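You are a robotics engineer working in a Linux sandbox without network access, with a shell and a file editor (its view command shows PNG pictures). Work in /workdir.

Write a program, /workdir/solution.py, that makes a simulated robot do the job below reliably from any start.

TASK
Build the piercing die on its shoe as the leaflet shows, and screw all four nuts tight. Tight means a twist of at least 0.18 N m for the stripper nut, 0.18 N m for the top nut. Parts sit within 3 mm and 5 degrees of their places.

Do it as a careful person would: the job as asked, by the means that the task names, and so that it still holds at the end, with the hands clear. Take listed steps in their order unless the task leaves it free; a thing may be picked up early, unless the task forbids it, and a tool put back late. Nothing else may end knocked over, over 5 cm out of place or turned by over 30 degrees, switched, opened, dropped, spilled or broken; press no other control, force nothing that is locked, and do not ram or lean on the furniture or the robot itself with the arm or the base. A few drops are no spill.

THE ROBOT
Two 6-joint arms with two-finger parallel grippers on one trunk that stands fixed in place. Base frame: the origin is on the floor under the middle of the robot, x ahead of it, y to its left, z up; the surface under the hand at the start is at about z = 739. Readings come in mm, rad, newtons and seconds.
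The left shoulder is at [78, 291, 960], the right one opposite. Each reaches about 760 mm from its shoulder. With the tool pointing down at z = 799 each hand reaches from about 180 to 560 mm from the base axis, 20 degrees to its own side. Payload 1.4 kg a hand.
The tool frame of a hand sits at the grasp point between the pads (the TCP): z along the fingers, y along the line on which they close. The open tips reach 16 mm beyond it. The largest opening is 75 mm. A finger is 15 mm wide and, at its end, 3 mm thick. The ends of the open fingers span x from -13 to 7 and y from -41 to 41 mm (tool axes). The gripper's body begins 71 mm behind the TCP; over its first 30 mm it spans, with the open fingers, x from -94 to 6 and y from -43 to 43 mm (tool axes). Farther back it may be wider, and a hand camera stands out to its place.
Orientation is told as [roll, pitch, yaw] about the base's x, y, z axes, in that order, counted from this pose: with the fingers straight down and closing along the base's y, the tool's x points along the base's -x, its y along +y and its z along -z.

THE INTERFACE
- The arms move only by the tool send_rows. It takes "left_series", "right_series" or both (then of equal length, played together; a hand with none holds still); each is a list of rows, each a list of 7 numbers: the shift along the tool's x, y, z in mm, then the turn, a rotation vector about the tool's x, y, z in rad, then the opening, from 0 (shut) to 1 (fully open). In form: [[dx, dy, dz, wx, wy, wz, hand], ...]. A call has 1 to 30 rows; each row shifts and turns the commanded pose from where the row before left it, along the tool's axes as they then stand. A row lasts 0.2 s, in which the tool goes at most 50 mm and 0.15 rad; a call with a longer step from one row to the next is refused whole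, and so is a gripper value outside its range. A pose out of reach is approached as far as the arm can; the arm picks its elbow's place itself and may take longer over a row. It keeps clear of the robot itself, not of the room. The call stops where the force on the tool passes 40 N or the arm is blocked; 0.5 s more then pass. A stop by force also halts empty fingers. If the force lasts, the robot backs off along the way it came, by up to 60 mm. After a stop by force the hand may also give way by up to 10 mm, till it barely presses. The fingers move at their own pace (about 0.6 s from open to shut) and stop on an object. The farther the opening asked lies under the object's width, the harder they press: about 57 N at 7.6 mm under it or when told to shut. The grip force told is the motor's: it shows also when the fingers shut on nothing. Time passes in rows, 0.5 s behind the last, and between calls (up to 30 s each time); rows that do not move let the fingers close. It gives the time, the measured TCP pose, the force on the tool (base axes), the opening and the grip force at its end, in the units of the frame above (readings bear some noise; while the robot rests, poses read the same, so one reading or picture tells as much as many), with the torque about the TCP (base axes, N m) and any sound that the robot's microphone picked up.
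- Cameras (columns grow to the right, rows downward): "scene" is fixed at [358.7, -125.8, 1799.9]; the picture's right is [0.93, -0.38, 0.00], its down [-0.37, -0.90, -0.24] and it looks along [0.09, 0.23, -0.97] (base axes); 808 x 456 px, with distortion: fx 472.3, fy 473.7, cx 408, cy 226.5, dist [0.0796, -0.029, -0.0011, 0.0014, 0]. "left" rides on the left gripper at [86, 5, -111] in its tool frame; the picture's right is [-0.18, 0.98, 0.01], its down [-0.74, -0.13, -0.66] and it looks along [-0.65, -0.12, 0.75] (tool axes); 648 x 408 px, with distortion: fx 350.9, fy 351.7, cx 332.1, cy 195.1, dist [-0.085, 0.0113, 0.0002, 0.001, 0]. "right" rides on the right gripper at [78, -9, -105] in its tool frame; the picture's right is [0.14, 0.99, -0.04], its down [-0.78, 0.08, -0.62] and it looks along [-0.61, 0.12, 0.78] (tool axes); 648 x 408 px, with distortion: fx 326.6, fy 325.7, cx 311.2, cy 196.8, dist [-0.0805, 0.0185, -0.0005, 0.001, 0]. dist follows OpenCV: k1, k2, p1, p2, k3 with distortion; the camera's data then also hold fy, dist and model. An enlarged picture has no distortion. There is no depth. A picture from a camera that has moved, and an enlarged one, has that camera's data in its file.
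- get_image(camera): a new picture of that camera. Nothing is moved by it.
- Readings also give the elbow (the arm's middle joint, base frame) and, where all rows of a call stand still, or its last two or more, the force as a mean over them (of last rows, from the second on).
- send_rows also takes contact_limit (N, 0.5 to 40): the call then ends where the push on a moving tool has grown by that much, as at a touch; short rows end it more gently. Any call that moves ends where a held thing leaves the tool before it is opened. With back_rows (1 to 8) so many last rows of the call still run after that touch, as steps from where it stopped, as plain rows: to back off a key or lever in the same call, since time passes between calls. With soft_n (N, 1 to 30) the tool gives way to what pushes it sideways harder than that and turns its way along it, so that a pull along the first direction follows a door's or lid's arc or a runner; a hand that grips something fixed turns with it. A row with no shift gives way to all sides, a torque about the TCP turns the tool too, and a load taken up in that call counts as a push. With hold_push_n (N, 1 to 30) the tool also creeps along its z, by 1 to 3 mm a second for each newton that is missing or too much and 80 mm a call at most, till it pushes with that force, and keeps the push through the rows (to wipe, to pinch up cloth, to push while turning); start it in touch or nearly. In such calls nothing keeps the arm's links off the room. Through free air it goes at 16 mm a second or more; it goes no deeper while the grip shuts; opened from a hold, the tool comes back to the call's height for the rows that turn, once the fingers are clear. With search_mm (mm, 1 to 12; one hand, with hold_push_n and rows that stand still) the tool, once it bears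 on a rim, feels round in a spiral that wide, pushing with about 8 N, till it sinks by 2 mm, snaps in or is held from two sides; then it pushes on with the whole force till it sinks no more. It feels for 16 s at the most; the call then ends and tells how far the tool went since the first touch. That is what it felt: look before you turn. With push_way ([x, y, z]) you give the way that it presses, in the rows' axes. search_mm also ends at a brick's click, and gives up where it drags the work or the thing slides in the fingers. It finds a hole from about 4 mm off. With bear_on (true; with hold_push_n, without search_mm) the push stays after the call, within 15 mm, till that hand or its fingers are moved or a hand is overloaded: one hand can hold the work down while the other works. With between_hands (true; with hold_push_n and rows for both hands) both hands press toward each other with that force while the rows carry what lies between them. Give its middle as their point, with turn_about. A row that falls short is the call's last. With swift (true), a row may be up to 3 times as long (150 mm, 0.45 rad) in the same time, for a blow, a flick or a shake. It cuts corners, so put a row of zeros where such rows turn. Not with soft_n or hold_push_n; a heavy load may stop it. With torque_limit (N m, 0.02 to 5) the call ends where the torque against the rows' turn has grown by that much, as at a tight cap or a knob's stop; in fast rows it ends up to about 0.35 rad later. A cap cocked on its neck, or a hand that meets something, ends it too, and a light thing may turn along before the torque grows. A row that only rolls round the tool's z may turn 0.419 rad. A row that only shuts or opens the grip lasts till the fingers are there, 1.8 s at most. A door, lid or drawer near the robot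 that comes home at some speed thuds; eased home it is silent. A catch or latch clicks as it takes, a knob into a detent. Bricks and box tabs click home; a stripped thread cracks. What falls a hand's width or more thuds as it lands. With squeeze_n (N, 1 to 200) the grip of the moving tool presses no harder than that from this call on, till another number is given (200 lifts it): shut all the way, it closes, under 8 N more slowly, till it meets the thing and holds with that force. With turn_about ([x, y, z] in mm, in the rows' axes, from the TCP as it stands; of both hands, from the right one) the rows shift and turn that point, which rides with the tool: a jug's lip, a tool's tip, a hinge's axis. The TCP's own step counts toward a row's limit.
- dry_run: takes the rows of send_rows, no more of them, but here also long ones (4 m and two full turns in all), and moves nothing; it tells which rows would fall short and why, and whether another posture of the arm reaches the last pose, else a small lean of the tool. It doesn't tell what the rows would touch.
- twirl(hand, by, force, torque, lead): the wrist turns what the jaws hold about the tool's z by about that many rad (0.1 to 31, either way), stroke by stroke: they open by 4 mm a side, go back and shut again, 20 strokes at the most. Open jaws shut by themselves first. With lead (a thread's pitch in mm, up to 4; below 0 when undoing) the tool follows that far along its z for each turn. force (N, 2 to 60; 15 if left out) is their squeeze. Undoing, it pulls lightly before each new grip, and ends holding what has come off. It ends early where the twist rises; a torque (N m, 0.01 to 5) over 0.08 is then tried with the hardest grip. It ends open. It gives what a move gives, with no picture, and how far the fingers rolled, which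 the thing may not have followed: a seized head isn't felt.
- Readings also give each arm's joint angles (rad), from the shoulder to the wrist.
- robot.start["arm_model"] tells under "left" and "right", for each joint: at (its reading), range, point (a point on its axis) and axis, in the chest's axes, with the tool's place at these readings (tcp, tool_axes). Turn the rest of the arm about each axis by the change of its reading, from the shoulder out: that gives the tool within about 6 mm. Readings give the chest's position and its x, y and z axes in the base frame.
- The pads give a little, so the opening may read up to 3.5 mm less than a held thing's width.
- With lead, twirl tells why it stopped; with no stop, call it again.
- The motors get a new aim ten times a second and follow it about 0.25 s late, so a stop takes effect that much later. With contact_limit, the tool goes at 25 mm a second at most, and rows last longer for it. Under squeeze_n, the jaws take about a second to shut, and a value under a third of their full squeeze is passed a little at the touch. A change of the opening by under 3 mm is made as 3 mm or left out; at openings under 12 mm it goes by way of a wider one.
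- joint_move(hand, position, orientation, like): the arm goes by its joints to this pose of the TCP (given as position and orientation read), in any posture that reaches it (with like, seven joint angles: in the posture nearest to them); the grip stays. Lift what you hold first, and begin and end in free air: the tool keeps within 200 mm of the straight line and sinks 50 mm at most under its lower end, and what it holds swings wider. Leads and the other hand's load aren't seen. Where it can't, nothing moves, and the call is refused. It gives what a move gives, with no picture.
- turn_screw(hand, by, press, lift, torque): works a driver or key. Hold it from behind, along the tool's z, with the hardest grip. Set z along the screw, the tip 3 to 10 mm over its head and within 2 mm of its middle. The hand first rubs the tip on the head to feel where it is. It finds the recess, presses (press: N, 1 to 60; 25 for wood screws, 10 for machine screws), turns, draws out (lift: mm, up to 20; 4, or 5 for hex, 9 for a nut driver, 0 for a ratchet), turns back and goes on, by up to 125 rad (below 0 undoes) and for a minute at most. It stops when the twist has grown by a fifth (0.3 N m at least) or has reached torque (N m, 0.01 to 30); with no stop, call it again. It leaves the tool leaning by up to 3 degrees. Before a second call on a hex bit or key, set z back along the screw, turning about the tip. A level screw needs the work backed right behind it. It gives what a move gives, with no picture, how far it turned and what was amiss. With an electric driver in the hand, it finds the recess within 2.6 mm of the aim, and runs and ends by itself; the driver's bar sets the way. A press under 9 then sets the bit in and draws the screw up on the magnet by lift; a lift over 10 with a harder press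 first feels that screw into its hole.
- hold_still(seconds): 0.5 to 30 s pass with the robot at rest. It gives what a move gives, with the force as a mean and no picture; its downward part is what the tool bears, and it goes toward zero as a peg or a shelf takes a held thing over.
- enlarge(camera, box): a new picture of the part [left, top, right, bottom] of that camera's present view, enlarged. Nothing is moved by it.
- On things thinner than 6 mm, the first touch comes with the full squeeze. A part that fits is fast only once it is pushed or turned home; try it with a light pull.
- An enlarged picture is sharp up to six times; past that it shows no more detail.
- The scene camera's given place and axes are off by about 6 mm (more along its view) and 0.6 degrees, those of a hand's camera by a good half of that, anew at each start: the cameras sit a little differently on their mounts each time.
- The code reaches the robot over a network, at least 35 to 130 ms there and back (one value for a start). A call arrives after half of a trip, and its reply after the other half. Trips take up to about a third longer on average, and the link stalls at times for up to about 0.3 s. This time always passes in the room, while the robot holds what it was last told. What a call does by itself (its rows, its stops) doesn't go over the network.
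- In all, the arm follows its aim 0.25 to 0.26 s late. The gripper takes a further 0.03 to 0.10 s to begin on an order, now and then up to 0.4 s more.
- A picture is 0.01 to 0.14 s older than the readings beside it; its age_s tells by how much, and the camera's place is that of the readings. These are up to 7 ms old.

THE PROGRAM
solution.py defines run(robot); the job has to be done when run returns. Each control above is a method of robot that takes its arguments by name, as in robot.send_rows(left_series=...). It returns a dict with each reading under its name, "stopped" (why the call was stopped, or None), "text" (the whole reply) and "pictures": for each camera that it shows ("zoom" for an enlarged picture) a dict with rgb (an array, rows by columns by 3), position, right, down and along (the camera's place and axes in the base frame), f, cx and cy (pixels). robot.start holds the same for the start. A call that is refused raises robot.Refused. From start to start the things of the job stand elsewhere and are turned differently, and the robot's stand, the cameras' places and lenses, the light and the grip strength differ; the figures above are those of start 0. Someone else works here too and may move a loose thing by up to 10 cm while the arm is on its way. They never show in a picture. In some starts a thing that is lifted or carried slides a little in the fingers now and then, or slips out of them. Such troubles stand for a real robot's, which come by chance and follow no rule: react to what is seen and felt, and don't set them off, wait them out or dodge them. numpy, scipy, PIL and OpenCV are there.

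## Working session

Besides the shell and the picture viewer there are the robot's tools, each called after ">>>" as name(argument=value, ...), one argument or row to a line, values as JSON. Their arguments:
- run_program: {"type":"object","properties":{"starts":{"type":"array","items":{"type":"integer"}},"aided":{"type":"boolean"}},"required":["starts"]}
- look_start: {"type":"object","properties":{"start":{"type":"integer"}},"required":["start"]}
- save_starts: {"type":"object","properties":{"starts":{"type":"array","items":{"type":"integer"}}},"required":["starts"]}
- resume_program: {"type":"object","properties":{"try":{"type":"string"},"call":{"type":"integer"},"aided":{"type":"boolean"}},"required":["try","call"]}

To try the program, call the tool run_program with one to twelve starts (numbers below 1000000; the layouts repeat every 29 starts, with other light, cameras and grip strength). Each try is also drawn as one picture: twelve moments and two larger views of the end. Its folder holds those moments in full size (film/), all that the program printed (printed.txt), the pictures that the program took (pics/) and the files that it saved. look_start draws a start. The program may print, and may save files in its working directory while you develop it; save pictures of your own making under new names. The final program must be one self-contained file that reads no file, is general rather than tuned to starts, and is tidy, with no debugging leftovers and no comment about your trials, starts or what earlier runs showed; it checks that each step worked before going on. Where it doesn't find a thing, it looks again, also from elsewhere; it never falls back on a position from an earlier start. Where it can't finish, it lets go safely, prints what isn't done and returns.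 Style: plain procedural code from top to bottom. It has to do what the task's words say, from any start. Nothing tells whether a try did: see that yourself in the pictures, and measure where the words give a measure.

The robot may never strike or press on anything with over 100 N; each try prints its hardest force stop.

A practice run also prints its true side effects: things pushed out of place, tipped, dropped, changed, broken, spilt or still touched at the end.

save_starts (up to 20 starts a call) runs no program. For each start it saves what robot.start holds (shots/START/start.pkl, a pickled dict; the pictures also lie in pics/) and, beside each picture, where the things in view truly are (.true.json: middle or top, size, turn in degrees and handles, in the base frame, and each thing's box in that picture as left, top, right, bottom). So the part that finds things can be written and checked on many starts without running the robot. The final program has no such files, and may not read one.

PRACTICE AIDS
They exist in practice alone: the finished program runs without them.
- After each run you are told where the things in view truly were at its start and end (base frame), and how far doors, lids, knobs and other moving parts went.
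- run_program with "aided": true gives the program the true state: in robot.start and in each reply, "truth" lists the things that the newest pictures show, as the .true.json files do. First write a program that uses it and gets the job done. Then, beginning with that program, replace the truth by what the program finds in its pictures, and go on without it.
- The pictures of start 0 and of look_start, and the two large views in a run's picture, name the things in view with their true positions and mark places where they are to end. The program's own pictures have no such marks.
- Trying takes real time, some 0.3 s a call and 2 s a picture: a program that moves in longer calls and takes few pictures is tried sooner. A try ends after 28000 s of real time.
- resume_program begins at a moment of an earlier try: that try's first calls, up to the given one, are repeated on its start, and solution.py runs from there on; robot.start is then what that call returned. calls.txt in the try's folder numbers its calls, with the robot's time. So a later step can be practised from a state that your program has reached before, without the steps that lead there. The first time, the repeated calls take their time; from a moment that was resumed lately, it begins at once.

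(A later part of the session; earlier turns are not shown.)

>>> run_program(
  starts=[119,120,121,122,123,124,126,127,130,131,133,135],
  aided=true,
)

```text
start 119: the program ran to its end; ended at 2309 s after 1583 calls; force stops 3, the hardest at 48 N; side effects: none; picture: runs/047_start119/film.png
truly, at the start (base frame, mm): die shoe middle [490.0, 39.0, 767.0], turned 86.0 degrees; stripper plate middle [344.0, -201.0, 763.0], turned -71.0 degrees; punch plate middle [594.0, 9.0, 760.0], turned -105.0 degrees; backing plate middle [482.0, 255.0, 752.0], turned -85.0 degrees; die button middle [638.0, -67.0, 750.0], turned -170.0 degrees; strip guide middle [360.0, 68.0, 748.0], turned -47.0 degrees; guide pillar middle [628.0, 239.0, 798.0], turned -27.0 degrees; die spring middle [692.0, 315.0, 768.0], turned -149.0 degrees; headed punch middle [606.0, -170.0, 781.0], turned 49.0 degrees; die button middle [370.0, 287.0, 750.0], turned 123.0 degrees; strip guide middle [331.0, 343.0, 748.0], turned 77.0 degrees; guide pillar middle [628.0, 183.0, 798.0], turned 141.0 degrees; die spring middle [401.0, -90.0, 768.0], turned 1.0 degrees; headed punch middle [617.0, -221.0, 781.0], turned 43.0 degrees; stripper nut middle [374.0, 180.0, 749.0], turned -159.0 degrees; top nut middle [334.0, -279.0, 749.0], turned 76.0 degrees
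truly, at the end (base frame, mm): die shoe middle [489.0, 38.0, 767.0], turned 87.0 degrees; stripper plate middle [490.0, 38.0, 780.0], turned -93.0 degrees; punch plate middle [489.0, 38.0, 835.0], turned 85.0 degrees; backing plate middle [489.0, 39.0, 844.0], turned -95.0 degrees; die button middle [489.0, 25.0, 765.0], turned 124.0 degrees; strip guide middle [487.0, 0.0, 771.0], turned -93.0 degrees; guide pillar middle [494.0, 106.0, 794.0], turned -119.0 degrees; die spring middle [485.0, -31.0, 791.0], turned 147.0 degrees; headed punch middle [490.0, 50.0, 809.0], turned 64.0 degrees; die button middle [490.0, 50.0, 765.0], turned -137.0 degrees; strip guide middle [491.0, 75.0, 771.0], turned 87.0 degrees; guide pillar middle [485.0, -31.0, 794.0], turned 87.0 degrees; die spring middle [494.0, 107.0, 791.0], turned -14.0 degrees; headed punch middle [488.0, 26.0, 809.0], turned 66.0 degrees; stripper nut middle [491.0, 75.0, 792.0], turned -130.0 degrees; top nut middle [486.0, 1.0, 852.0], turned 161.0 degrees
END

start 120: the program ran to its end; ended at 2398 s after 1384 calls; force stops 0; side effects: none; picture: runs/047_start120/film.png
truly, at the start (base frame, mm): die shoe middle [427.0, 42.0, 755.0], turned 96.0 degrees; stripper plate middle [328.0, -196.0, 750.0], turned 60.0 degrees; punch plate middle [523.0, 45.0, 748.0], turned 94.0 degrees; backing plate middle [384.0, 267.0, 741.0], turned -107.0 degrees; die button middle [444.0, -175.0, 739.0], turned 21.0 degrees; strip guide middle [314.0, 115.0, 737.0], turned 12.0 degrees; guide pillar middle [586.0, 318.0, 784.0], turned 145.0 degrees; die spring middle [526.0, 491.0, 756.0], turned 158.0 degrees; headed punch middle [545.0, -127.0, 768.0], turned -109.0 degrees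; die button middle [406.0, -117.0, 739.0], turned -174.0 degrees; strip guide middle [484.0, 347.0, 737.0], turned -67.0 degrees; guide pillar middle [585.0, 265.0, 784.0], turned 51.0 degrees; die spring middle [634.0, 78.0, 756.0], turned 178.0 degrees; headed punch middle [544.0, -176.0, 768.0], turned -78.0 degrees; stripper nut middle [517.0, 193.0, 738.0], turned 101.0 degrees; top nut middle [262.0, 275.0, 738.0], turned -151.0 degrees
truly, at the end (base frame, mm): die shoe middle [429.0, 42.0, 755.0], turned 96.0 degrees; stripper plate middle [429.0, 42.0, 767.0], turned 96.0 degrees; punch plate middle [344.0, 21.0, 745.0], turned 96.0 degrees; backing plate middle [384.0, 267.0, 741.0], turned -107.0 degrees; die button middle [428.0, 53.0, 753.0], turned 90.0 degrees; strip guide middle [432.0, 7.0, 758.0], turned -84.0 degrees; guide pillar middle [422.0, 106.0, 780.0], turned 63.0 degrees; die spring middle [436.0, -23.0, 777.0], turned 77.0 degrees; headed punch middle [545.0, -127.0, 768.0], turned -109.0 degrees; die button middle [430.0, 30.0, 753.0], turned -134.0 degrees; strip guide middle [425.0, 77.0, 758.0], turned 96.0 degrees; guide pillar middle [436.0, -23.0, 780.0], turned -61.0 degrees; die spring middle [422.0, 106.0, 777.0], turned 40.0 degrees; headed punch middle [544.0, -176.0, 768.0], turned -78.0 degrees; stripper nut middle [425.0, 77.0, 778.0], turned -114.0 degrees; top nut middle [262.0, 275.0, 738.0], turned -151.0 degrees
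GAVEUP a punch plate is not to be found

start 121: the program ran to its end; ended at 2481 s after 1680 calls; force stops 1, the hardest at 40 N; side effects: ds pillar on the floor; picture: runs/047_start121/film.png
truly, at the start (base frame, mm): die shoe middle [493.0, 116.0, 772.0], turned -74.0 degrees; stripper plate middle [514.0, -111.0, 770.0], turned 33.0 degrees; punch plate middle [610.0, 92.0, 765.0], turned -87.0 degrees; backing plate middle [443.0, 278.0, 758.0], turned 73.0 degrees; die button middle [389.0, 304.0, 756.0], turned -36.0 degrees; strip guide middle [398.0, -13.0, 754.0], turned 159.0 degrees; guide pillar middle [619.0, 302.0, 800.0], turned -98.0 degrees; headed punch middle [609.0, -63.0, 784.0], turned -124.0 degrees; die button middle [407.0, 169.0, 756.0], turned -105.0 degrees; strip guide middle [317.0, -25.0, 754.0], turned -121.0 degrees; guide pillar middle [593.0, 258.0, 800.0], turned 81.0 degrees; die spring middle [503.0, -34.0, 772.0], turned 161.0 degrees; headed punch middle [619.0, -109.0, 784.0], turned -80.0 degrees; stripper nut middle [379.0, -95.0, 755.0], turned -10.0 degrees; top nut middle [431.0, 468.0, 755.0], turned -54.0 degrees; stripper nut middle [357.0, 207.0, 755.0], turned -164.0 degrees
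truly, at the end (base frame, mm): die shoe middle [496.0, 116.0, 772.0], turned -76.0 degrees; stripper plate middle [496.0, 116.0, 784.0], turned -76.0 degrees; punch plate middle [495.0, 115.0, 833.0], turned 101.0 degrees; backing plate middle [495.0, 115.0, 841.0], turned -79.0 degrees; strip guide middle [489.0, 149.0, 775.0], turned 103.0 degrees; die spring middle [518.0, 53.0, 793.0], turned 20.0 degrees; headed punch middle [493.0, 126.0, 810.0], turned -103.0 degrees; strip guide middle [504.0, 83.0, 775.0], turned -76.0 degrees; guide pillar middle [482.0, 176.0, 796.0], turned 33.0 degrees; die spring middle [482.0, 176.0, 793.0], turned 126.0 degrees; headed punch middle [498.0, 104.0, 810.0], turned 79.0 degrees; stripper nut middle [488.0, 149.0, 794.0], turned 135.0 degrees; top nut middle [501.0, 82.0, 849.0], turned -158.0 degrees; stripper nut middle [505.0, 83.0, 794.0], turned -158.0 degrees; top nut middle [488.0, 148.0, 849.0], turned 171.0 degrees; clamp nut middle [345.0, 571.0, 756.0], turned 69.0 degrees
END

start 122: the program ran to its end; ended at 2226 s after 1466 calls; force stops 0; side effects: none; picture: runs/047_start122/film.png
truly, at the start (base frame, mm): die shoe middle [447.0, 16.0, 760.0], turned -90.0 degrees; stripper plate middle [265.0, -49.0, 756.0], turned 81.0 degrees; punch plate middle [560.0, 66.0, 753.0], turned 107.0 degrees; backing plate middle [432.0, 226.0, 746.0], turned -53.0 degrees; die button middle [268.0, -210.0, 744.0], turned 76.0 degrees; strip guide middle [459.0, 369.0, 742.0], turned 139.0 degrees; guide pillar middle [524.0, 296.0, 788.0], turned 133.0 degrees; die spring middle [591.0, 188.0, 761.0], turned -136.0 degrees; headed punch middle [575.0, -152.0, 772.0], turned 37.0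 degrees; die button middle [385.0, -282.0, 744.0], turned 174.0 degrees; strip guide middle [343.0, 126.0, 742.0], turned 94.0 degrees; guide pillar middle [542.0, 248.0, 788.0], turned -56.0 degrees; die spring middle [491.0, -153.0, 761.0], turned 145.0 degrees; headed punch middle [577.0, -200.0, 772.0], turned -178.0 degrees; stripper nut middle [385.0, 24.0, 744.0], turned 21.0 degrees; top nut middle [407.0, -147.0, 744.0], turned -77.0 degrees
truly, at the end (base frame, mm): die shoe middle [449.0, 16.0, 760.0], turned -91.0 degrees; stripper plate middle [449.0, 16.0, 772.0], turned 89.0 degrees; punch plate middle [449.0, 16.0, 821.0], turned 88.0 degrees; backing plate middle [448.0, 16.0, 830.0], turned -92.0 degrees; die button middle [449.0, 5.0, 758.0], turned 146.0 degrees; strip guide middle [448.0, -18.0, 763.0], turned 89.0 degrees; guide pillar middle [451.0, 78.0, 784.0], turned -65.0 degrees; die spring middle [451.0, 78.0, 781.0], turned 162.0 degrees; headed punch middle [449.0, 4.0, 798.0], turned 65.0 degrees; die button middle [449.0, 27.0, 758.0], turned 41.0 degrees; strip guide middle [450.0, 50.0, 763.0], turned 89.0 degrees; guide pillar middle [447.0, -47.0, 784.0], turned -110.0 degrees; die spring middle [447.0, -47.0, 781.0], turned 153.0 degrees; headed punch middle [449.0, 27.0, 798.0], turned -137.0 degrees; stripper nut middle [449.0, 50.0, 782.0], turned -68.0 degrees; top nut middle [450.0, 50.0, 837.0], turned 93.0 degrees
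END

start 123: the program ran to its end; ended at 3456 s after 1846 calls; force stops 1, the hardest at 45 N; side effects: none; picture: runs/047_start123/film.png
truly, at the start (base frame, mm): die shoe middle [418.0, 79.0, 760.0], turned 173.0 degrees; stripper plate middle [411.0, 192.0, 755.0], turned -73.0 degrees; punch plate middle [536.0, 138.0, 753.0], turned 106.0 degrees; backing plate middle [423.0, -136.0, 746.0], turned 48.0 degrees; die button middle [356.0, -14.0, 744.0], turned -29.0 degrees; strip guide middle [308.0, 212.0, 742.0], turned -45.0 degrees; guide pillar middle [557.0, 409.0, 788.0], turned -98.0 degrees; die spring middle [306.0, 377.0, 761.0], turned 24.0 degrees; headed punch middle [536.0, -93.0, 772.0], turned -174.0 degrees; die button middle [333.0, -180.0, 744.0], turned -94.0 degrees; strip guide middle [274.0, 317.0, 742.0], turned 74.0 degrees; guide pillar middle [577.0, 362.0, 788.0], turned 148.0 degrees; die spring middle [292.0, -123.0, 761.0], turned 122.0 degrees; headed punch middle [552.0, -137.0, 772.0], turned 166.0 degrees; stripper nut middle [294.0, 66.0, 743.0], turned -1.0 degrees; top nut middle [236.0, 515.0, 743.0], turned 79.0 degrees
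truly, at the end (base frame, mm): 
truly, parts that move: brown carton left bottom flap turns from 90 (shut) to 0 (open) degrees: 0 at the start, 0 to 0 on the way, 0 at the end
GAVEUP the fingers do not get round the strip guide
GAVEUP the fingers do not get round the headed punch
GAVEUP the fingers do not get round the headed punch
END

start 124: the program ran to its end; ended at 2013 s after 1408 calls; force stops 0; side effects: none; picture: runs/047_start124/film.png
truly, at the start (base frame, mm): die shoe middle [471.0, 46.0, 772.0], turned -95.0 degrees; stripper plate middle [405.0, -132.0, 768.0], turned -152.0 degrees; punch plate middle [613.0, 174.0, 765.0], turned -108.0 degrees; backing plate middle [462.0, 226.0, 758.0], turned -96.0 degrees; die button middle [381.0, 102.0, 756.0], turned -77.0 degrees; strip guide middle [325.0, 161.0, 754.0], turned -147.0 degrees; guide pillar middle [592.0, 368.0, 801.0], turned -112.0 degrees; die spring middle [340.0, 104.0, 773.0], turned -59.0 degrees; headed punch middle [523.0, -135.0, 785.0], turned -86.0 degrees; die button middle [321.0, -141.0, 756.0], turned 124.0 degrees; strip guide middle [382.0, 197.0, 754.0], turned -110.0 degrees; guide pillar middle [616.0, 321.0, 801.0], turned 174.0 degrees; die spring middle [587.0, 9.0, 773.0], turned 117.0 degrees; headed punch middle [547.0, -178.0, 785.0], turned -14.0 degrees; stripper nut middle [352.0, 420.0, 755.0], turned -89.0 degrees; top nut middle [375.0, 318.0, 755.0], turned -99.0 degrees
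truly, at the end (base frame, mm): die shoe middle [472.0, 46.0, 772.0], turned -95.0 degrees; stripper plate middle [427.0, 13.0, 766.0], turned -95.0 degrees; punch plate middle [472.0, 47.0, 835.0], turned 84.0 degrees; backing plate middle [462.0, 226.0, 758.0], turned -96.0 degrees; strip guide middle [469.0, 11.0, 775.0], turned 84.0 degrees; guide pillar middle [478.0, 110.0, 797.0], turned 156.0 degrees; headed punch middle [523.0, -135.0, 785.0], turned -86.0 degrees; strip guide middle [475.0, 81.0, 775.0], turned 85.0 degrees; guide pillar middle [466.0, -17.0, 797.0], turned 162.0 degrees; headed punch middle [547.0, -178.0, 785.0], turned -14.0 degrees; stripper nut middle [352.0, 420.0, 755.0], turned -89.0 degrees; top nut middle [375.0, 318.0, 755.0], turned -99.0 degrees; stripper nut middle [357.0, -250.0, 755.0], turned 22.0 degrees; top nut middle [578.0, 46.0, 755.0], turned 40.0 degrees; flanged bush middle [443.0, -487.0, 764.0], turned -56.0 degrees; nylon roller middle [354.0, -649.0, 765.0], turned -85.0 degrees
GAVEUP a stripper plate is not to be found
GAVEUP a punch plate is not to be found

start 126: the program ran to its end; ended at 1729 s after 1140 calls; force stops 0; side effects: none; picture: runs/047_start126/film.png
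truly, at the start (base frame, mm): die shoe middle [493.0, -117.0, 756.0], turned -93.0 degrees; stripper plate middle [497.0, 59.0, 752.0], turned -79.0 degrees; punch plate middle [597.0, -107.0, 749.0], turned -100.0 degrees; backing plate middle [346.0, -283.0, 741.0], turned -75.0 degrees; die button middle [422.0, -435.0, 739.0], turned 125.0 degrees; strip guide middle [532.0, -261.0, 737.0], turned -166.0 degrees; guide pillar middle [619.0, 146.0, 786.0], turned 83.0 degrees; die spring middle [682.0, 104.0, 757.0], turned -6.0 degrees; headed punch middle [554.0, -392.0, 769.0], turned -23.0 degrees; die button middle [381.0, 1.0, 739.0], turned -75.0 degrees; strip guide middle [428.0, 79.0, 737.0], turned 41.0 degrees; guide pillar middle [604.0, 93.0, 786.0], turned 173.0 degrees; die spring middle [335.0, -53.0, 757.0], turned 175.0 degrees; headed punch middle [526.0, -435.0, 769.0], turned -116.0 degrees; stripper nut middle [401.0, -119.0, 738.0], turned -154.0 degrees; top nut middle [421.0, 210.0, 738.0], turned 165.0 degrees
truly, at the end (base frame, mm): die shoe middle [506.0, -109.0, 756.0], turned -101.0 degrees; stripper plate middle [356.0, -54.0, 735.0], turned 99.0 degrees; punch plate middle [506.0, -110.0, 822.0], turned 78.0 degrees; backing plate middle [506.0, -110.0, 831.0], turned -102.0 degrees; die button middle [509.0, -97.0, 754.0], turned 134.0 degrees; strip guide middle [513.0, -74.0, 759.0], turned -101.0 degrees; guide pillar middle [520.0, -44.0, 782.0], turned 46.0 degrees; die spring middle [493.0, -176.0, 779.0], turned -55.0 degrees; headed punch middle [503.0, -122.0, 797.0], turned 10.0 degrees; die button middle [504.0, -121.0, 754.0], turned 56.0 degrees; strip guide middle [500.0, -145.0, 759.0], turned 80.0 degrees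; guide pillar middle [493.0, -175.0, 782.0], turned 114.0 degrees; headed punch middle [509.0, -98.0, 797.0], turned -78.0 degrees; stripper nut middle [401.0, -112.0, 738.0], turned -163.0 degrees; top nut middle [498.0, -146.0, 839.0], turned 74.0 degrees; stripper nut middle [315.0, -414.0, 738.0], turned -164.0 degrees
GAVEUP no stripper plate can be reached
END

start 127: the program ran to its end; ended at 1511 s after 904 calls; force stops 0; side effects: none; picture: runs/047_start127/film.png
truly, at the start (base frame, mm): die shoe middle [354.0, 18.0, 762.0], turned -69.0 degrees; stripper plate middle [376.0, -310.0, 758.0], turned 145.0 degrees; punch plate middle [470.0, 79.0, 755.0], turned -93.0 degrees; backing plate middle [407.0, 269.0, 748.0], turned -111.0 degrees; die button middle [521.0, -102.0, 746.0], turned -157.0 degrees; strip guide middle [294.0, 229.0, 743.0], turned 174.0 degrees; guide pillar middle [494.0, 262.0, 792.0], turned -132.0 degrees; die spring middle [333.0, 281.0, 763.0], turned -122.0 degrees; headed punch middle [508.0, -166.0, 775.0], turned -179.0 degrees; die button middle [296.0, -228.0, 746.0], turned -44.0 degrees; strip guide middle [251.0, -79.0, 743.0], turned 19.0 degrees; guide pillar middle [497.0, 208.0, 792.0], turned 9.0 degrees; die spring middle [630.0, -259.0, 763.0], turned 161.0 degrees; headed punch middle [523.0, -214.0, 775.0], turned 117.0 degrees; stripper nut middle [333.0, 224.0, 745.0], turned -71.0 degrees; top nut middle [515.0, -321.0, 745.0], turned 162.0 degrees
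truly, at the end (base frame, mm): die shoe middle [354.0, 18.0, 762.0], turned -69.0 degrees; stripper plate middle [321.0, -49.0, 742.0], turned -68.0 degrees; punch plate middle [299.0, 12.0, 771.0], turned -65.0 degrees; backing plate middle [407.0, 269.0, 748.0], turned -111.0 degrees; die button middle [350.0, 29.0, 760.0], turned -117.0 degrees; strip guide middle [342.0, 52.0, 765.0], turned 111.0 degrees; guide pillar middle [378.0, -44.0, 788.0], turned 19.0 degrees; die spring middle [379.0, -44.0, 785.0], turned 126.0 degrees; headed punch middle [508.0, -166.0, 775.0], turned -179.0 degrees; die button middle [359.0, 7.0, 760.0], turned 67.0 degrees; strip guide middle [368.0, -16.0, 765.0], turned 111.0 degrees; guide pillar middle [331.0, 80.0, 788.0], turned -134.0 degrees; die spring middle [331.0, 81.0, 785.0], turned -139.0 degrees; headed punch middle [523.0, -214.0, 775.0], turned 117.0 degrees; stripper nut middle [333.0, 224.0, 745.0], turned -71.0 degrees; top nut middle [515.0, -321.0, 745.0], turned 162.0 degrees
GAVEUP no stripper plate can be reached
GAVEUP a punch plate is not to be found

start 130: the program ran to its end; ended at 2401 s after 1582 calls; force stops 0; side effects: none; picture: runs/047_start130/film.png
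truly, at the start (base frame, mm): die shoe middle [501.0, -41.0, 763.0], turned -101.0 degrees; stripper plate middle [424.0, 56.0, 760.0], turned -88.0 degrees; punch plate middle [617.0, -40.0, 756.0], turned 107.0 degrees; backing plate middle [385.0, -228.0, 749.0], turned -53.0 degrees; die button middle [434.0, 339.0, 747.0], turned -150.0 degrees; strip guide middle [327.0, 251.0, 745.0], turned 24.0 degrees; guide pillar middle [638.0, 181.0, 792.0], turned -91.0 degrees; die spring middle [412.0, 190.0, 764.0], turned -53.0 degrees; headed punch middle [616.0, -200.0, 776.0], turned 177.0 degrees; die button middle [322.0, -19.0, 747.0], turned -102.0 degrees; strip guide middle [560.0, 232.0, 745.0], turned -131.0 degrees; guide pillar middle [656.0, 132.0, 792.0], turned -155.0 degrees; die spring middle [501.0, -330.0, 764.0], turned 138.0 degrees; headed punch middle [604.0, -246.0, 776.0], turned -140.0 degrees; stripper nut middle [460.0, -365.0, 747.0], turned 98.0 degrees; top nut middle [389.0, -82.0, 747.0], turned -124.0 degrees
truly, at the end (base frame, mm): die shoe middle [502.0, -41.0, 763.0], turned -101.0 degrees; stripper plate middle [502.0, -41.0, 775.0], turned -101.0 degrees; punch plate middle [502.0, -41.0, 826.0], turned 77.0 degrees; backing plate middle [502.0, -40.0, 834.0], turned 77.0 degrees; guide pillar middle [516.0, 21.0, 788.0], turned -165.0 degrees; die spring middle [489.0, -103.0, 785.0], turned -37.0 degrees; strip guide middle [496.0, -75.0, 766.0], turned -101.0 degrees; guide pillar middle [489.0, -103.0, 788.0], turned -146.0 degrees; die spring middle [516.0, 22.0, 785.0], turned 15.0 degrees; headed punch middle [505.0, -29.0, 802.0], turned -125.0 degrees; top nut middle [510.0, -7.0, 842.0], turned 21.0 degrees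; stripper nut middle [496.0, -75.0, 786.0], turned 95.0 degrees; top nut middle [495.0, -74.0, 842.0], turned 174.0 degrees; clamp nut middle [435.0, 417.0, 747.0], turned 117.0 degrees; tee bolt middle [493.0, 535.0, 774.0], turned -57.0 degrees; flanged bush middle [433.0, -632.0, 756.0], turned -83.0 degrees
END

start 131: the program ran to its end; ended at 3935 s after 2123 calls; force stops 0; side effects: none; picture: runs/047_start131/film.png
truly, at the start (base frame, mm): die shoe middle [456.0, 64.0, 756.0], turned -69.0 degrees; stripper plate middle [383.0, -244.0, 752.0], turned 180.0 degrees; punch plate middle [627.0, 120.0, 749.0], turned -76.0 degrees; backing plate middle [407.0, 317.0, 743.0], turned 59.0 degrees; die button middle [376.0, 373.0, 741.0], turned 88.0 degrees; strip guide middle [341.0, -50.0, 738.0], turned -88.0 degrees; guide pillar middle [552.0, 290.0, 784.0], turned 159.0 degrees; die spring middle [490.0, 189.0, 757.0], turned 30.0 degrees; headed punch middle [628.0, -59.0, 768.0], turned 146.0 degrees; die button middle [317.0, 334.0, 741.0], turned 83.0 degrees; strip guide middle [429.0, -51.0, 738.0], turned -58.0 degrees; guide pillar middle [576.0, 246.0, 784.0], turned 43.0 degrees; die spring middle [464.0, -121.0, 757.0], turned 32.0 degrees; headed punch middle [624.0, -105.0, 768.0], turned -117.0 degrees; stripper nut middle [549.0, 64.0, 740.0], turned 113.0 degrees; top nut middle [508.0, -121.0, 740.0], turned 99.0 degrees
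truly, at the end (base frame, mm): die shoe middle [458.0, 65.0, 756.0], turned -71.0 degrees; stripper plate middle [458.0, 65.0, 768.0], turned 109.0 degrees; punch plate middle [458.0, 65.0, 816.0], turned 108.0 degrees; backing plate middle [458.0, 64.0, 824.0], turned -72.0 degrees; die button middle [462.0, 55.0, 754.0], turned 89.0 degrees; guide pillar middle [478.0, 7.0, 780.0], turned 114.0 degrees; die spring middle [478.0, 7.0, 777.0], turned 83.0 degrees; headed punch middle [455.0, 75.0, 793.0], turned 154.0 degrees; strip guide middle [447.0, 97.0, 759.0], turned -71.0 degrees; guide pillar middle [438.0, 123.0, 780.0], turned -31.0 degrees; die spring middle [438.0, 123.0, 777.0], turned -110.0 degrees; headed punch middle [462.0, 54.0, 793.0], turned -95.0 degrees; top nut middle [448.0, 97.0, 832.0], turned 160.0 degrees; stripper nut middle [469.0, 34.0, 778.0], turned -69.0 degrees; top nut middle [469.0, 33.0, 832.0], turned -64.0 degrees; nylon roller middle [382.0, -593.0, 750.0], turned -70.0 degrees
END

start 133: the program ran to its end; ended at 2981 s after 2136 calls; force stops 0; side effects: none; picture: runs/047_start133/film.png
truly, at the start (base frame, mm): die shoe middle [566.0, -8.0, 757.0], turned 86.0 degrees; stripper plate middle [419.0, -225.0, 754.0], turned -7.0 degrees; punch plate middle [649.0, -75.0, 750.0], turned -96.0 degrees; backing plate middle [575.0, 169.0, 743.0], turned -63.0 degrees; die button middle [345.0, 112.0, 741.0], turned -92.0 degrees; strip guide middle [428.0, 204.0, 739.0], turned -156.0 degrees; guide pillar middle [676.0, 218.0, 788.0], turned 57.0 degrees; die spring middle [517.0, 230.0, 758.0], turned 76.0 degrees; headed punch middle [616.0, -234.0, 771.0], turned -144.0 degrees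; die button middle [533.0, -137.0, 741.0], turned -97.0 degrees; strip guide middle [514.0, -260.0, 739.0], turned 178.0 degrees; guide pillar middle [666.0, 165.0, 788.0], turned 70.0 degrees; die spring middle [336.0, -147.0, 758.0], turned -145.0 degrees; headed punch middle [612.0, -284.0, 771.0], turned -66.0 degrees; stripper nut middle [470.0, 344.0, 740.0], turned 89.0 degrees; top nut middle [401.0, 132.0, 740.0], turned 130.0 degrees
truly, at the end (base frame, mm): die shoe middle [566.0, -9.0, 757.0], turned 84.0 degrees; stripper plate middle [566.0, -10.0, 770.0], turned 84.0 degrees; punch plate middle [566.0, -9.0, 823.0], turned -97.0 degrees; backing plate middle [566.0, -9.0, 832.0], turned 83.0 degrees; strip guide middle [570.0, 27.0, 761.0], turned -96.0 degrees; guide pillar middle [558.0, -75.0, 784.0], turned 39.0 degrees; die spring middle [573.0, 57.0, 781.0], turned 31.0 degrees; headed punch middle [564.0, -21.0, 798.0], turned -142.0 degrees; guide pillar middle [573.0, 57.0, 784.0], turned 22.0 degrees; die spring middle [558.0, -76.0, 781.0], turned 5.0 degrees; headed punch middle [567.0, 3.0, 798.0], turned -29.0 degrees; stripper nut middle [569.0, 27.0, 782.0], turned 99.0 degrees; top nut middle [570.0, 27.0, 840.0], turned -82.0 degrees; top nut middle [561.0, -45.0, 840.0], turned -93.0 degrees; flanged bush middle [422.0, -600.0, 747.0], turned 119.0 degrees; clamp nut middle [530.0, 427.0, 740.0], turned 67.0 degrees
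END

start 135: the program ran to its end; ended at 2533 s after 1622 calls; force stops 1, the hardest at 40 N; side effects: none; picture: runs/047_start135/film.png
truly, at the start (base frame, mm): die shoe middle [283.0, 177.0, 761.0], turned -28.0 degrees; stripper plate middle [411.0, 302.0, 757.0], turned -80.0 degrees; punch plate middle [472.0, 158.0, 754.0], turned -148.0 degrees; backing plate middle [319.0, -274.0, 748.0], turned 29.0 degrees; die button middle [350.0, 308.0, 746.0], turned -84.0 degrees; strip guide middle [364.0, -159.0, 743.0], turned 178.0 degrees; guide pillar middle [477.0, 365.0, 789.0], turned -69.0 degrees; die spring middle [222.0, 355.0, 762.0], turned -125.0 degrees; headed punch middle [481.0, -12.0, 774.0], turned -99.0 degrees; die button middle [470.0, 50.0, 746.0], turned -94.0 degrees; strip guide middle [568.0, 278.0, 743.0], turned -87.0 degrees; guide pillar middle [494.0, 317.0, 789.0], turned -167.0 degrees; die spring middle [433.0, -277.0, 762.0], turned -176.0 degrees; headed punch middle [491.0, -58.0, 774.0], turned 149.0 degrees; stripper nut middle [485.0, -225.0, 745.0], turned -44.0 degrees; top nut middle [202.0, 313.0, 745.0], turned 122.0 degrees
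truly, at the end (base frame, mm): die shoe middle [281.0, 176.0, 761.0], turned -28.0 degrees; stripper plate middle [281.0, 176.0, 773.0], turned -28.0 degrees; punch plate middle [281.0, 176.0, 822.0], turned 150.0 degrees; backing plate middle [280.0, 177.0, 831.0], turned 150.0 degrees; guide pillar middle [335.0, 146.0, 786.0], turned 171.0 degrees; die spring middle [335.0, 146.0, 783.0], turned -138.0 degrees; strip guide middle [311.0, 160.0, 764.0], turned 152.0 degrees; guide pillar middle [226.0, 207.0, 785.0], turned 64.0 degrees; die spring middle [226.0, 206.0, 783.0], turned 0.0 degrees; stripper nut middle [251.0, 192.0, 783.0], turned 152.0 degrees; top nut middle [251.0, 193.0, 838.0], turned 143.0 degrees; stripper nut middle [311.0, 160.0, 783.0], turned -64.0 degrees; top nut middle [310.0, 160.0, 838.0], turned -59.0 degrees; stepped packer middle [385.0, 581.0, 759.0], turned -29.0 degrees; flanged bush middle [407.0, -580.0, 752.0], turned -66.0 degrees; stripper rest middle [411.0, 302.0, 746.0], turned -80.0 degrees
END
```

```bash
cd /workdir
for f in runs/047*/log.txt; do echo "== ${f:14:3}"; grep -E "PLAN|INJECT|TRUTH|GAVEUP|still held|NOFLIP" $f | sed -E 's/ [0-9]+\]/]/; s/\.0//g; s/INJECT //; s/TRUTH [a-z ]*/T/; s/ row.*//; s/, /,/g' | uniq -f1 | tr '\n' ' ' | cut -c1-900; echo; done
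```

```text
== 119
[0] PLAN {1,5,6} False [140] slip die button(488,136,49.8 y-35 l1) [143] T[] [290] slip strip guide(350,324,24.2 y75 l0) [293] T[([360,68,748],0),([344,336,748],0)] [308] slip strip guide(502,122,57.8 y83 l0) [313] T[([360,68,748],0),([493,140,750],90)] [391] T[([360,68,748],0),([370,122,750],90)] [425] T[([360,68,748],0),([351,-82,748],0)] 

== 120
[0] PLAN {17,19,7} False [444] slip stripper nut(450,180,42.8 y56 l1) [447] T[([423,161,738],180),([432,7,778],0)] [483] T[([381,-54,743],90),([432,7,778],0)] [546] T[([360,25,738],180)] [604] T[([381,-63,743],90)] [648] T[([351,-88,743],90)] [696] T[([361,-40,738],0),([432,7,778],0)] [948] slip die spring(471,113,104.6 y-25 l1) [951] T[([436,-23,777],0),([473,97,756],0)] [1002] slip punch plate(424,46,117.1 y97 l1) [1007] T[([344,21,745],142)] [1384] GAVEUP a punch plate is not to be found 

== 121
[0] PLAN {19,11,6} False [132] T[([420,352,756],0),([407,169,756],0)] [337] slip stripper plate(408,79,55.9 y-55 l2) [340] T[([423,76,753],0)] [762] slip guide pillar(472,181,44 y-13 l1) [765]    still held [781] T[([511,55,796],0)] 

== 122
[0] PLAN {9,18,2} False [188] slip die button(409,-77,45.8 y25 l1) [191] T[([402,-85,746],90)] [224] T[([384,-54,744],0),([447,28,758],0)] [521] slip stripper nut(415,-122,45.6 y69 l1) [524] T[([449,50,782],0)] [642] T[([449,50,782],0),([377,8,744],0)] [932] slip punch plate(548,50,67.4 y104 l1) [935] T[([552,62,753],0)] 

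== 123
[0] PLAN {18,10,13} True [228] T[([230,271,742],0),([274,317,742],0)] [497] T[([230,271,742],0),([453,75,763],0)] [730] T[([230,271,742],0)] [754] T[] [788] T[([230,271,742],0)] [797] T[] [865] T[([230,271,742],0)] [880] T[] [893] T[([230,271,742],0)] [916] T[] [953] T[([230,271,742],0)] [1067] GAVEUP the fingers do not get round the strip guide [1292] slip headed punch(414,78,108.6 y134 l1) [1312] T[([535,-93,772],0),([371,7,742],87)] [1354] T[([535,-93,772],0),([414,-30,742],87)] [1401] GAVEUP the fingers do not get round the headed punch [1500] T[([342,-6,746],0)] [1707] T[([453,74,838],0)] 

== 124
[0] PLAN {8,11,6} False [673] slip stripper plate(419,-6,70.4 y66 l1) [676] T[([422,16,764],35)] [1053] GAVEUP a stripper plate is not to be found [1102] slip guide pillar(457,-14,58 y65 l1) [1105]    still held [1197] slip punch plate(523,92,106.5 y79 l3) [1200] T[([534,86,765],0)] [1333] T[([472,47,835],0)] [1408] GAVEUP a punch plate is not to be found 

== 126
[0] PLAN {17,13,6} True [332] slip stripper plate(389,-40,74.1 y-144 l2) [335] T[([356,-54,735],0)] [339] GAVEUP no stripper plate can be reached [423] T[([682,104,757],0),([290,-46,744],90)] [476] T[] [600] slip punch plate(358,52,33.5 y179 l2) [603]    still held [605] T[([357,49,749],0)] [759] T[([269,-254,741],0)] [773] slip backing plate(420,-155,89.9 y89 l1) [776] T[([422,-170,741],0)] 

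== 127
[0] PLAN {12,6,7} False [170] T[([448,-117,746],0),([359,7,760],0)] [293] T[([380,-259,745],9)] [337] slip stripper plate(381,-195,30.2 y-158 l6) [340] T[([384,-185,742],0)] [354] slip stripper plate(339,-60,70.8 y85 l1) [357] T[([321,-49,742],0)] [361] GAVEUP no stripper plate can be reached [519] slip punch plate(327,-5,115.6 y106 l1) [522] T[([299,12,771],29)] [904] GAVEUP a punch plate is not to be found 

== 130
[0] PLAN {17,12,4} False [262] slip strip guide(394,20,47.5 y7 l0) [265] T[([508,-7,766],0),([395,19,745],0)] [827] slip die spring(535,-233,43.1 y26 l2) [830] T[([412,190,764],0),([499,-222,752],90)] [853] T[([412,190,764],0),([361,-30,752],90)] [892] T[] [979] slip punch plate(360,38,29.7 y92 l3) [982] T[([361,38,756],0)] 

== 131
[0] PLAN {17,3,13} False [270] slip strip guide(459,35,71.3 y111 l0) [275] T[([458,-38,745],19),([429,-51,738],0)] [1367] T[([552,290,784],0),([576,246,784],0)] [1500] slip die spring(457,103,110.7 y-15 l1) [1505] T[([479,8,777],0),([535,177,745],90)] [1534] T[([479,8,777],0),([376,-1,745],90)] [1571] T[([479,8,777],0),([383,-8,757],180)] [1625] slip punch plate(582,104,67.3 y90 l3) [1628] T[([583,91,749],0)] 

== 133
[0] PLAN {19,4,12} True [133] T[([533,-137,741],0)] [296] slip strip guide(560,-76,54.9 y66 l4) [302] T[([569,28,761],0),([554,-86,761],0)] [1116] slip die spring(421,-84,56.6 y36 l11) [1119] T[([572,56,781],0),([371,-94,746],90)] [1154] T[([572,56,781],0),([378,24,746],90)] [1188] T[] [1353] slip headed punch(619,-120,93 y90 l2) [1356] T[([605,-133,763],0),([567,2,798],0)] [1467] flip [1468] T[([362,56,743],0)] 

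== 135
[0] PLAN {8,17,7} False [541] slip stripper nut(476,-157,45.6 y27 l3) [544] T[([456,-155,745],180),([311,161,783],0)] [569] slip stripper nut(391,-112,42.9 y-72 l125) [572] T[([404,-78,745],180),([311,161,783],0)] [622] T[([379,38,750],90),([311,161,783],0)] [656] T[([389,-1,745],0),([311,161,783],0)] [1005] slip headed punch(295,162,107.3 y50 l1) [1139] T[] [1176] T[([364,-9,745],180)] [1230] T[([403,42,751],90)] [1256] T[([397,39,751],90)] [1282] T[([416,15,745],0)] 
```

```bash
cd /workdir && dev/W 047_start123 218 232 170 | head -12; echo ...; dev/W 047_start123 232 1070 175 'two |cross |  fit |travel|lying \[\]|cand|miss|steer|bear|WORK|insert|FIT|CHECK' | head -48
```

```text
[219 347] travel right (399,89,816 y70 t20) miss [-0.1 0.2 0.1 0.1 -0.1 0.2]
[222 347] height 0.2 85 ERR [0.6 0.4 0.2] tilt 0
[222 347] DONE die button -12 wall 524
[222 347] CHECKPOINT 3 call 222
[222 347] FIT strip guide 36
[222 347] GRIP strip guide(289,219,0.0 y136 l0) left cost 1.24 take (290,218,754 y-44 t0) give (439,78,775 y-6 t0)
[223 352] travel right (270,-430,965 y-29 t9) miss [ 0.5 0.2 -0.8 -0.2 0. -0. ]
[224 356] travel left (290,218,791 y-44 t0) miss [ 0.3 -1.1 0.5 -0. -0.1 0.6]
[227 359] RAISE grip_part Missing strip guide at locate 79
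[228 359] TRUTH strip guide [([230.0, 271.0, 742.0], 0), ([274.0, 317.0, 742.0], 0)]
[228 359] SEEK strip guide strip guide(289,219,0.0 y136 l0)
[229 362] travel left (280,252,900 y-70 t5) miss [ 0.8 -0.2 0.2 -0.2 0.1 -0.1]
...
[232 367] lying ['strip guide(160,261,7.7 y7 l93)', 'strip guide(210,276,0.0 y123 l1)', 'strip guide(217,261,8.1 y123 l109)', 'strip guide(216,260,18.2 y123 l109)'] 118
[234 372] lying ['strip guide(160,245,7.7 y7 l92)', 'strip guide(209,276,0.0 y123 l2)', 'strip guide(162,225,7.7 y7 l92)', 'strip guide(211,271,7.7 y127 l90)'] 131
[236 378] lying ['strip guide(213,276,0.0 y122 l0)', 'strip guide(215,271,7.7 y123 l90)'] 136
[238 385] lying ['strip guide(161,271,18.2 y7 l100)', 'strip guide(159,271,7.7 y8 l100)', 'strip guide(210,275,0.0 y123 l1)', 'strip guide(161,256,7.7 y7 l100)', 'strip guide(
[240 388] lying ['strip guide(161,260,7.7 y7 l93)', 'strip guide(211,275,0.0 y123 l1)', 'strip guide(216,260,18.2 y123 l109)', 'strip guide(218,256,7.7 y123 l109)', 'strip gui
[246 406] lying ['strip guide(211,277,0.0 y122 l1)', 'strip guide(214,272,7.7 y121 l90)'] 182
[248 411] lying ['strip guide(161,263,7.7 y7 l92)', 'strip guide(210,275,0.0 y123 l1)', 'strip guide(219,260,8.0 y123 l109)', 'strip guide(217,260,18.2 y126 l109)', 'strip gui
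[250 416] lying ['strip guide(164,234,7.8 y7 l92)', 'strip guide(208,276,0.0 y123 l2)', 'strip guide(211,271,7.7 y127 l90)'] 220
[252 422] lying ['strip guide(209,277,0.0 y122 l0)', 'strip guide(210,275,7.7 y123 l90)'] 227
[254 428] lying ['strip guide(154,314,7.8 y7 l94)', 'strip guide(157,266,7.7 y6 l94)', 'strip guide(154,291,7.7 y6 l94)', 'strip guide(208,276,0.0 y122 l1)', 'strip guide(210,
[256 432] lying ['strip guide(156,270,7.7 y7 l90)', 'strip guide(163,237,7.7 y7 l91)', 'strip guide(163,216,7.7 y7 l91)', 'strip guide(208,276,0.0 y123 l0)', 'strip guide(211,
[276 487] lying ['strip guide(612,-262,7.8 y97 l92)', 'strip guide(532,-271,7.9 y97 l93)', 'strip guide(558,-268,7.7 y97 l93)', 'strip guide(580,-265,7.7 y97 l93)'] 262
[282 499] lying ['strip guide(506,-263,7.7 y-83 l87)', 'strip guide(472,-267,7.7 y-83 l87)', 'strip guide(448,-270,7.6 y-83 l86)', 'strip guide(428,-273,7.7 y-83 l86)'] 265
[288 511] lying ['strip guide(442,-269,7.7 y-82 l87)', 'strip guide(345,-281,7.4 y-83 l87)', 'strip guide(413,-283,7.7 y97 l93)', 'strip guide(427,-271,7.7 y-83 l87)'] 268
[294 527] lying ['strip guide(334,-284,7.7 y-83 l90)', 'strip guide(357,-281,7.7 y-83 l90)', 'strip guide(314,-287,7.7 y-83 l90)', 'strip guide(429,-283,7.7 y97 l90)', 'strip 
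[298 535] lying ['strip guide(328,-291,7.7 y96 l113)', 'strip guide(315,-282,7.7 y-84 l67)', 'strip guide(342,-278,7.6 y-82 l68)', 'strip guide(370,-275,7.7 y-82 l68)'] 273
[319 602] lying ['strip guide(212,276,0.0 y122 l0)', 'strip guide(215,272,7.7 y121 l90)'] 288
[321 607] lying ['strip guide(162,263,7.9 y7 l93)', 'strip guide(210,276,0.0 y123 l1)', 'strip guide(216,260,18.2 y123 l109)', 'strip guide(217,256,7.7 y123 l109)', 'strip gui
[323 612] lying ['strip guide(163,241,7.8 y7 l92)', 'strip guide(162,225,7.7 y7 l92)', 'strip guide(208,276,0.0 y123 l2)', 'strip guide(211,271,7.7 y127 l90)'] 326
[325 619] lying ['strip guide(213,275,0.0 y123 l1)', 'strip guide(215,270,7.7 y123 l90)'] 332
[327 626] lying ['strip guide(161,271,18.2 y6 l100)', 'strip guide(210,275,0.0 y123 l1)', 'strip guide(158,277,7.7 y7 l100)', 'strip guide(212,272,7.7 y122 l99)', 'strip guide
[329 629] lying ['strip guide(172,263,7.4 y-173 l88)', 'strip guide(211,275,0.0 y123 l1)', 'strip guide(217,260,8.1 y123 l108)', 'strip guide(217,259,18.2 y123 l108)'] 370
[343 668] lying ['strip guide(208,280,0.0 y123 l1)', 'strip guide(211,277,7.7 y125 l90)'] 380
[345 675] lying ['strip guide(162,267,7.7 y7 l92)', 'strip guide(210,276,0.0 y123 l1)', 'strip guide(218,261,8.1 y122 l110)', 'strip guide(218,261,18.2 y126 l110)'] 405
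[347 679] lying ['strip guide(171,257,7.5 y-173 l88)', 'strip guide(209,276,0.0 y123 l1)', 'strip guide(214,261,8.0 y123 l104)', 'strip guide(212,258,18.2 y122 l104)'] 430
[349 686] RAISE seek Unfinished a strip guide is not to be found at seek 398
[350 686] TRUTH strip guide [([230.0, 271.0, 742.0], 0), ([274.0, 317.0, 742.0], 0)]
[350 686] SEEK strip guide strip guide(289,219,0.0 y136 l0)
[353 697] lying ['strip guide(213,274,7.7 y123 l93)', 'strip guide(211,276,0.0 y123 l1)'] 437
[355 702] lying ['strip guide(159,264,7.7 y7 l96)', 'strip guide(209,275,0.0 y123 l1)', 'strip guide(215,261,8.0 y123 l105)'] 462
[357 707] lying ['strip guide(155,281,7.7 y7 l92)', 'strip guide(161,240,18.2 y7 l92)', 'strip guide(162,223,7.7 y7 l92)', 'strip guide(208,276,0.0 y123 l1)', 'strip guide(210
[359 714] lying ['strip guide(212,276,0.0 y122 l0)', 'strip guide(264,318,21.0 y74 l90)', 'strip guide(215,271,7.7 y123 l90)'] 479
[361 721] lying ['strip guide(160,258,7.7 y8 l96)', 'strip guide(162,259,18.2 y8 l96)', 'strip guide(210,275,0.0 y123 l1)', 'strip guide(218,257,7.7 y123 l110)', 'strip guide(
[363 725] lying ['strip guide(209,276,0.0 y122 l2)', 'strip guide(213,274,7.7 y123 l90)'] 514
[369 746] lying ['strip guide(210,276,0.0 y123 l1)', 'strip guide(213,272,7.7 y122 l90)'] 523
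[371 750] lying ['strip guide(162,265,7.9 y7 l92)', 'strip guide(211,275,0.0 y123 l1)', 'strip guide(216,259,18.2 y123 l110)', 'strip guide(217,255,7.7 y122 l110)', 'strip gui
[373 755] lying ['strip guide(165,225,7.7 y7 l92)', 'strip guide(160,245,7.7 y7 l92)', 'strip guide(208,276,0.0 y123 l1)', 'strip guide(211,271,7.7 y127 l90)'] 561
[375 761] lying ['strip guide(208,277,0.0 y122 l0)', 'strip guide(210,275,7.7 y123 l90)'] 568
[377 767] lying ['strip guide(151,316,7.7 y7 l94)', 'strip guide(157,261,7.7 y7 l94)', 'strip guide(153,300,7.7 y7 l94)', 'strip guide(208,276,0.0 y122 l2)', 'strip guide(155,
[379 771] lying ['strip guide(156,268,7.7 y7 l90)', 'strip guide(159,248,7.7 y7 l91)', 'strip guide(162,215,7.6 y7 l91)', 'strip guide(208,276,0.0 y123 l0)', 'strip guide(160,
[391 812] lying ['strip guide(274,-662,7.7 y7 l94)', 'strip guide(255,-505,7.7 y7 l95)', 'strip guide(264,-581,7.7 y7 l94)', 'strip guide(249,-455,7.7 y7 l95)', 'strip guide(2
[393 816] lying ['strip guide(267,-656,7.7 y8 l84)'] 600
[393 816] SEEK found strip guide(267,-656,7.7 y8 l84)
[393 816] GRIP strip guide(267,-656,7.7 y8 l84) right cost 9.19 take (280,-655,752 y8 t35) give (413,-4,753 y30 t45)
[397 827] RAISE grip_part Missing strip guide at locate 79
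[398 827] TRUTH strip guide [([230.0, 271.0, 742.0], 0), ([274.0, 317.0, 742.0], 0)]
[398 827] SEEK strip guide strip guide(267,-656,7.7 y8 l84)
[400 830] lying ['strip guide(630,-467,7.7 y110 l90)', 'strip guide(565,-491,7.7 y111 l90)'] 604
```

```bash
cd /workdir && dev/W 047_start123 229 247 110 'two |cross |  fit |lying' | head -40; dev/W 047_start123 400 1070 150 'two |cross |  fit |travel|lying|cand|miss|steer|bear|WORK|insert|FIT|CHECK|TRUTH|SEEK s' | head -40
```

```text
[229 362] travel left (280,252,900 y-70 t5) miss [ 0.8 -0.2 0.2 -0.2 0.1 -0.1]
[230 362] cand strip guide (212,276,0.0 y123 l1) w8 s1.000 (217,279,21.0 y123 l94) w2 s1.000 (215,272,7.7 y120
[231 367] travel left (232,261,805 y-40 t5) miss [-0.1 0.6 0.5 -0.1 0. -0.5]
[232 367] cand strip guide (160,261,7.7 y7 l93) w51 s1.000 (163,265,18.4 y7 l93) w38 s1.000 (208,278,10.5 y123
[233 372] travel left (242,277,810 y-0 t10) miss [ 0.3 2. 0.5 0.3 0. -0.5]
[234 372] cand strip guide (163,243,18.3 y7 l92) w65 s1.000 (160,245,7.7 y7 l92) w52 s1.000 (254,323,0.0 y74 l
[235 378] travel left (294,220,900 y-130 t5) miss [ 0.3 -0.7 0.8 -0.1 -0.3 0.4]
[236 378] cand strip guide (258,323,0.0 y74 l0) w13 s1.000 (213,276,0.0 y122 l0) w9 s1.000 (215,271,7.7 y123 l
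[237 385] travel left (229,250,805 y-60 t10) miss [-0.6 -0.7 -0.7 0. 0.2 -0.5]
[238 385] cand strip guide (161,271,18.2 y7 l100) w35 s1.000 (159,271,7.7 y8 l100) w34 s1.000 (209,277,10.5 y1
[239 388] travel left (232,261,810 y-40 t5) miss [ 0.9 -0.6 -0.4 -0.1 -0.3 0. ]
[240 388] cand strip guide (161,260,7.7 y7 l93) w99 s1.000 (162,265,18.3 y7 l93) w58 s1.000 (209,277,10.5 y123
[241 392] travel left (401,225,900 y-10 t0) miss [-0.2 0.5 -0.4 -0.1 0.1 -0. ]
[243 400] travel left (320,342,900 y-0 t0) miss [-0.5 0.6 -0.7 0.3 0.2 0.3]
[244 400] cand strip guide (254,325,0.0 y74 l0) w2 s1.000
[245 406] travel left (232,315,900 y-80 t5) miss [-0.2 0.1 0.8 -0.2 0. 0.2]
[246 406] cand strip guide (211,277,0.0 y122 l1) w21 s1.000 (256,323,0.0 y74 l0) w7 s1.000 (255,326,10.5 y74 l
[247 411] travel left (231,261,805 y-40 t5) miss [ 0.5 1.3 1. 0.2 -0. -0.4]

[402 836] SEEK found strip guide(635,-471,7.6 y105 l90)
[402 836] GRIP strip guide(635,-471,7.6 y105 l90) right cost 10.63 take (632,-457,751 y105 t40) give (416,-7,753 y60 t45)
[406 847] RAISE grip_part Missing strip guide at locate 79
[433 887] SEEK found strip guide(671,-481,7.6 y79 l90)
[433 887] RAISE choose_grasp Unfinished a fallen strip guide cannot be stood up at choose_grasp 21
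[433 887] GRIP strip guide(255,325,0.0 y74 l0) left cost 11.7 take (258,324,754 y-16 t15) give (360,-4,754 y-90 t15)
[434 892] ! send_rows None {'right hand out of reach, approached as far as the arm can': "row 3 (row 3: the arm can't take that pose from this posture
[445 906] gripped 14.7 of 15.31 strip guide(252,322,0.5 y74 l0)
[447 908] SET_DOWN [360. 0. 734.69]
[456 925] set down
[456 925] GRIP strip guide(359,0,1.6 y0 l0) right cost 7.17 take (356,0,756 y0 t20) give (435,78,775 y-6 t20)
[472 947] gripped 40.9 of 42.09 strip guide(360,-3,-1.0 y-1 l0)
[496 970] height -0.01 646 ERR [ 0.3 -0.1 0.3] tilt 0
[496 970] DONE strip guide 36 wall 1141
[550 1114] SEEK found strip guide(385,-284,7.7 y97 l113)
[550 1114] GRIP strip guide(385,-284,7.7 y97 l113) right cost 18.55 take (384,-273,750 y97 t25) give (375,-77,756 y150 t25)
[554 1125] RAISE grip_part Missing strip guide at locate 79
[561 1137] SEEK found strip guide(385,-285,7.7 y97 l112)
[561 1137] GRIP strip guide(385,-285,7.7 y97 l112) right cost 19.13 take (384,-274,750 y97 t25) give (303,-5,756 y-60 t25)
[565 1148] RAISE grip_part Missing strip guide at locate 79
[688 1455] RAISE seek Unfinished a strip guide is not to be found at seek 398
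[725 1539] SEEK found strip guide(270,-648,7.2 y7 l90)
[725 1539] GRIP strip guide(270,-648,7.2 y7 l90) right cost 10.95 take (282,-647,752 y7 t30) give (373,-20,754 y-0 t40)
[729 1550] RAISE grip_part Missing strip guide at locate 79
[734 1558] SEEK found strip guide(236,-359,7.5 y7 l90)
[734 1558] GRIP strip guide(236,-359,7.5 y7 l90) right cost 9.94 take (249,-358,752 y7 t35) give (393,-20,754 y-0 t40)
[753 1583] RAISE grip_part Missing strip guide at grip_part 102
[783 1663] SEEK found strip guide(273,-664,7.7 y7 l92)
[783 1663] GRIP strip guide(273,-664,7.7 y7 l92) right cost 12.89 take (284,-662,752 y7 t25) give (473,-36,753 y-30 t45)
[787 1673] RAISE grip_part Missing strip guide at locate 79
[792 1682] SEEK found strip guide(234,-338,7.7 y7 l97)
[792 1682] GRIP strip guide(234,-338,7.7 y7 l97) right cost 11.07 take (247,-337,750 y7 t35) give (412,-20,753 y-0 t45)
[796 1692] RAISE grip_part Missing strip guide at locate 79
[838 1791] SEEK found strip guide(269,-619,7.5 y7 l90)
[838 1791] GRIP strip guide(269,-619,7.5 y7 l90) right cost 9.32 take (282,-618,752 y7 t35) give (354,-3,754 y30 t40)
[847 1806] ! send_rows stopped in row 2 (right hand): the force on the tool passed its limit at 45 N (the readings are from after the stop); the comma
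[849 1809] RAISE grip_part Unfinished the fingers do not get round the strip guide at grip_part 98
[849 1809] GRIP strip guide(269,-619,7.5 y7 l90) right cost 10.3 take (282,-618,752 y7 t35) give (374,-17,754 y-30 t40)
[864 1826] RAISE grip_part Missing strip guide at grip_part 102
[872 1842] SEEK found strip guide(264,-598,7.6 y7 l90)
```

```bash
cd /workdir && python3 dev/sh.py 3 047_start123 118 131 136 182 262 600
```

```text
(no output)
```

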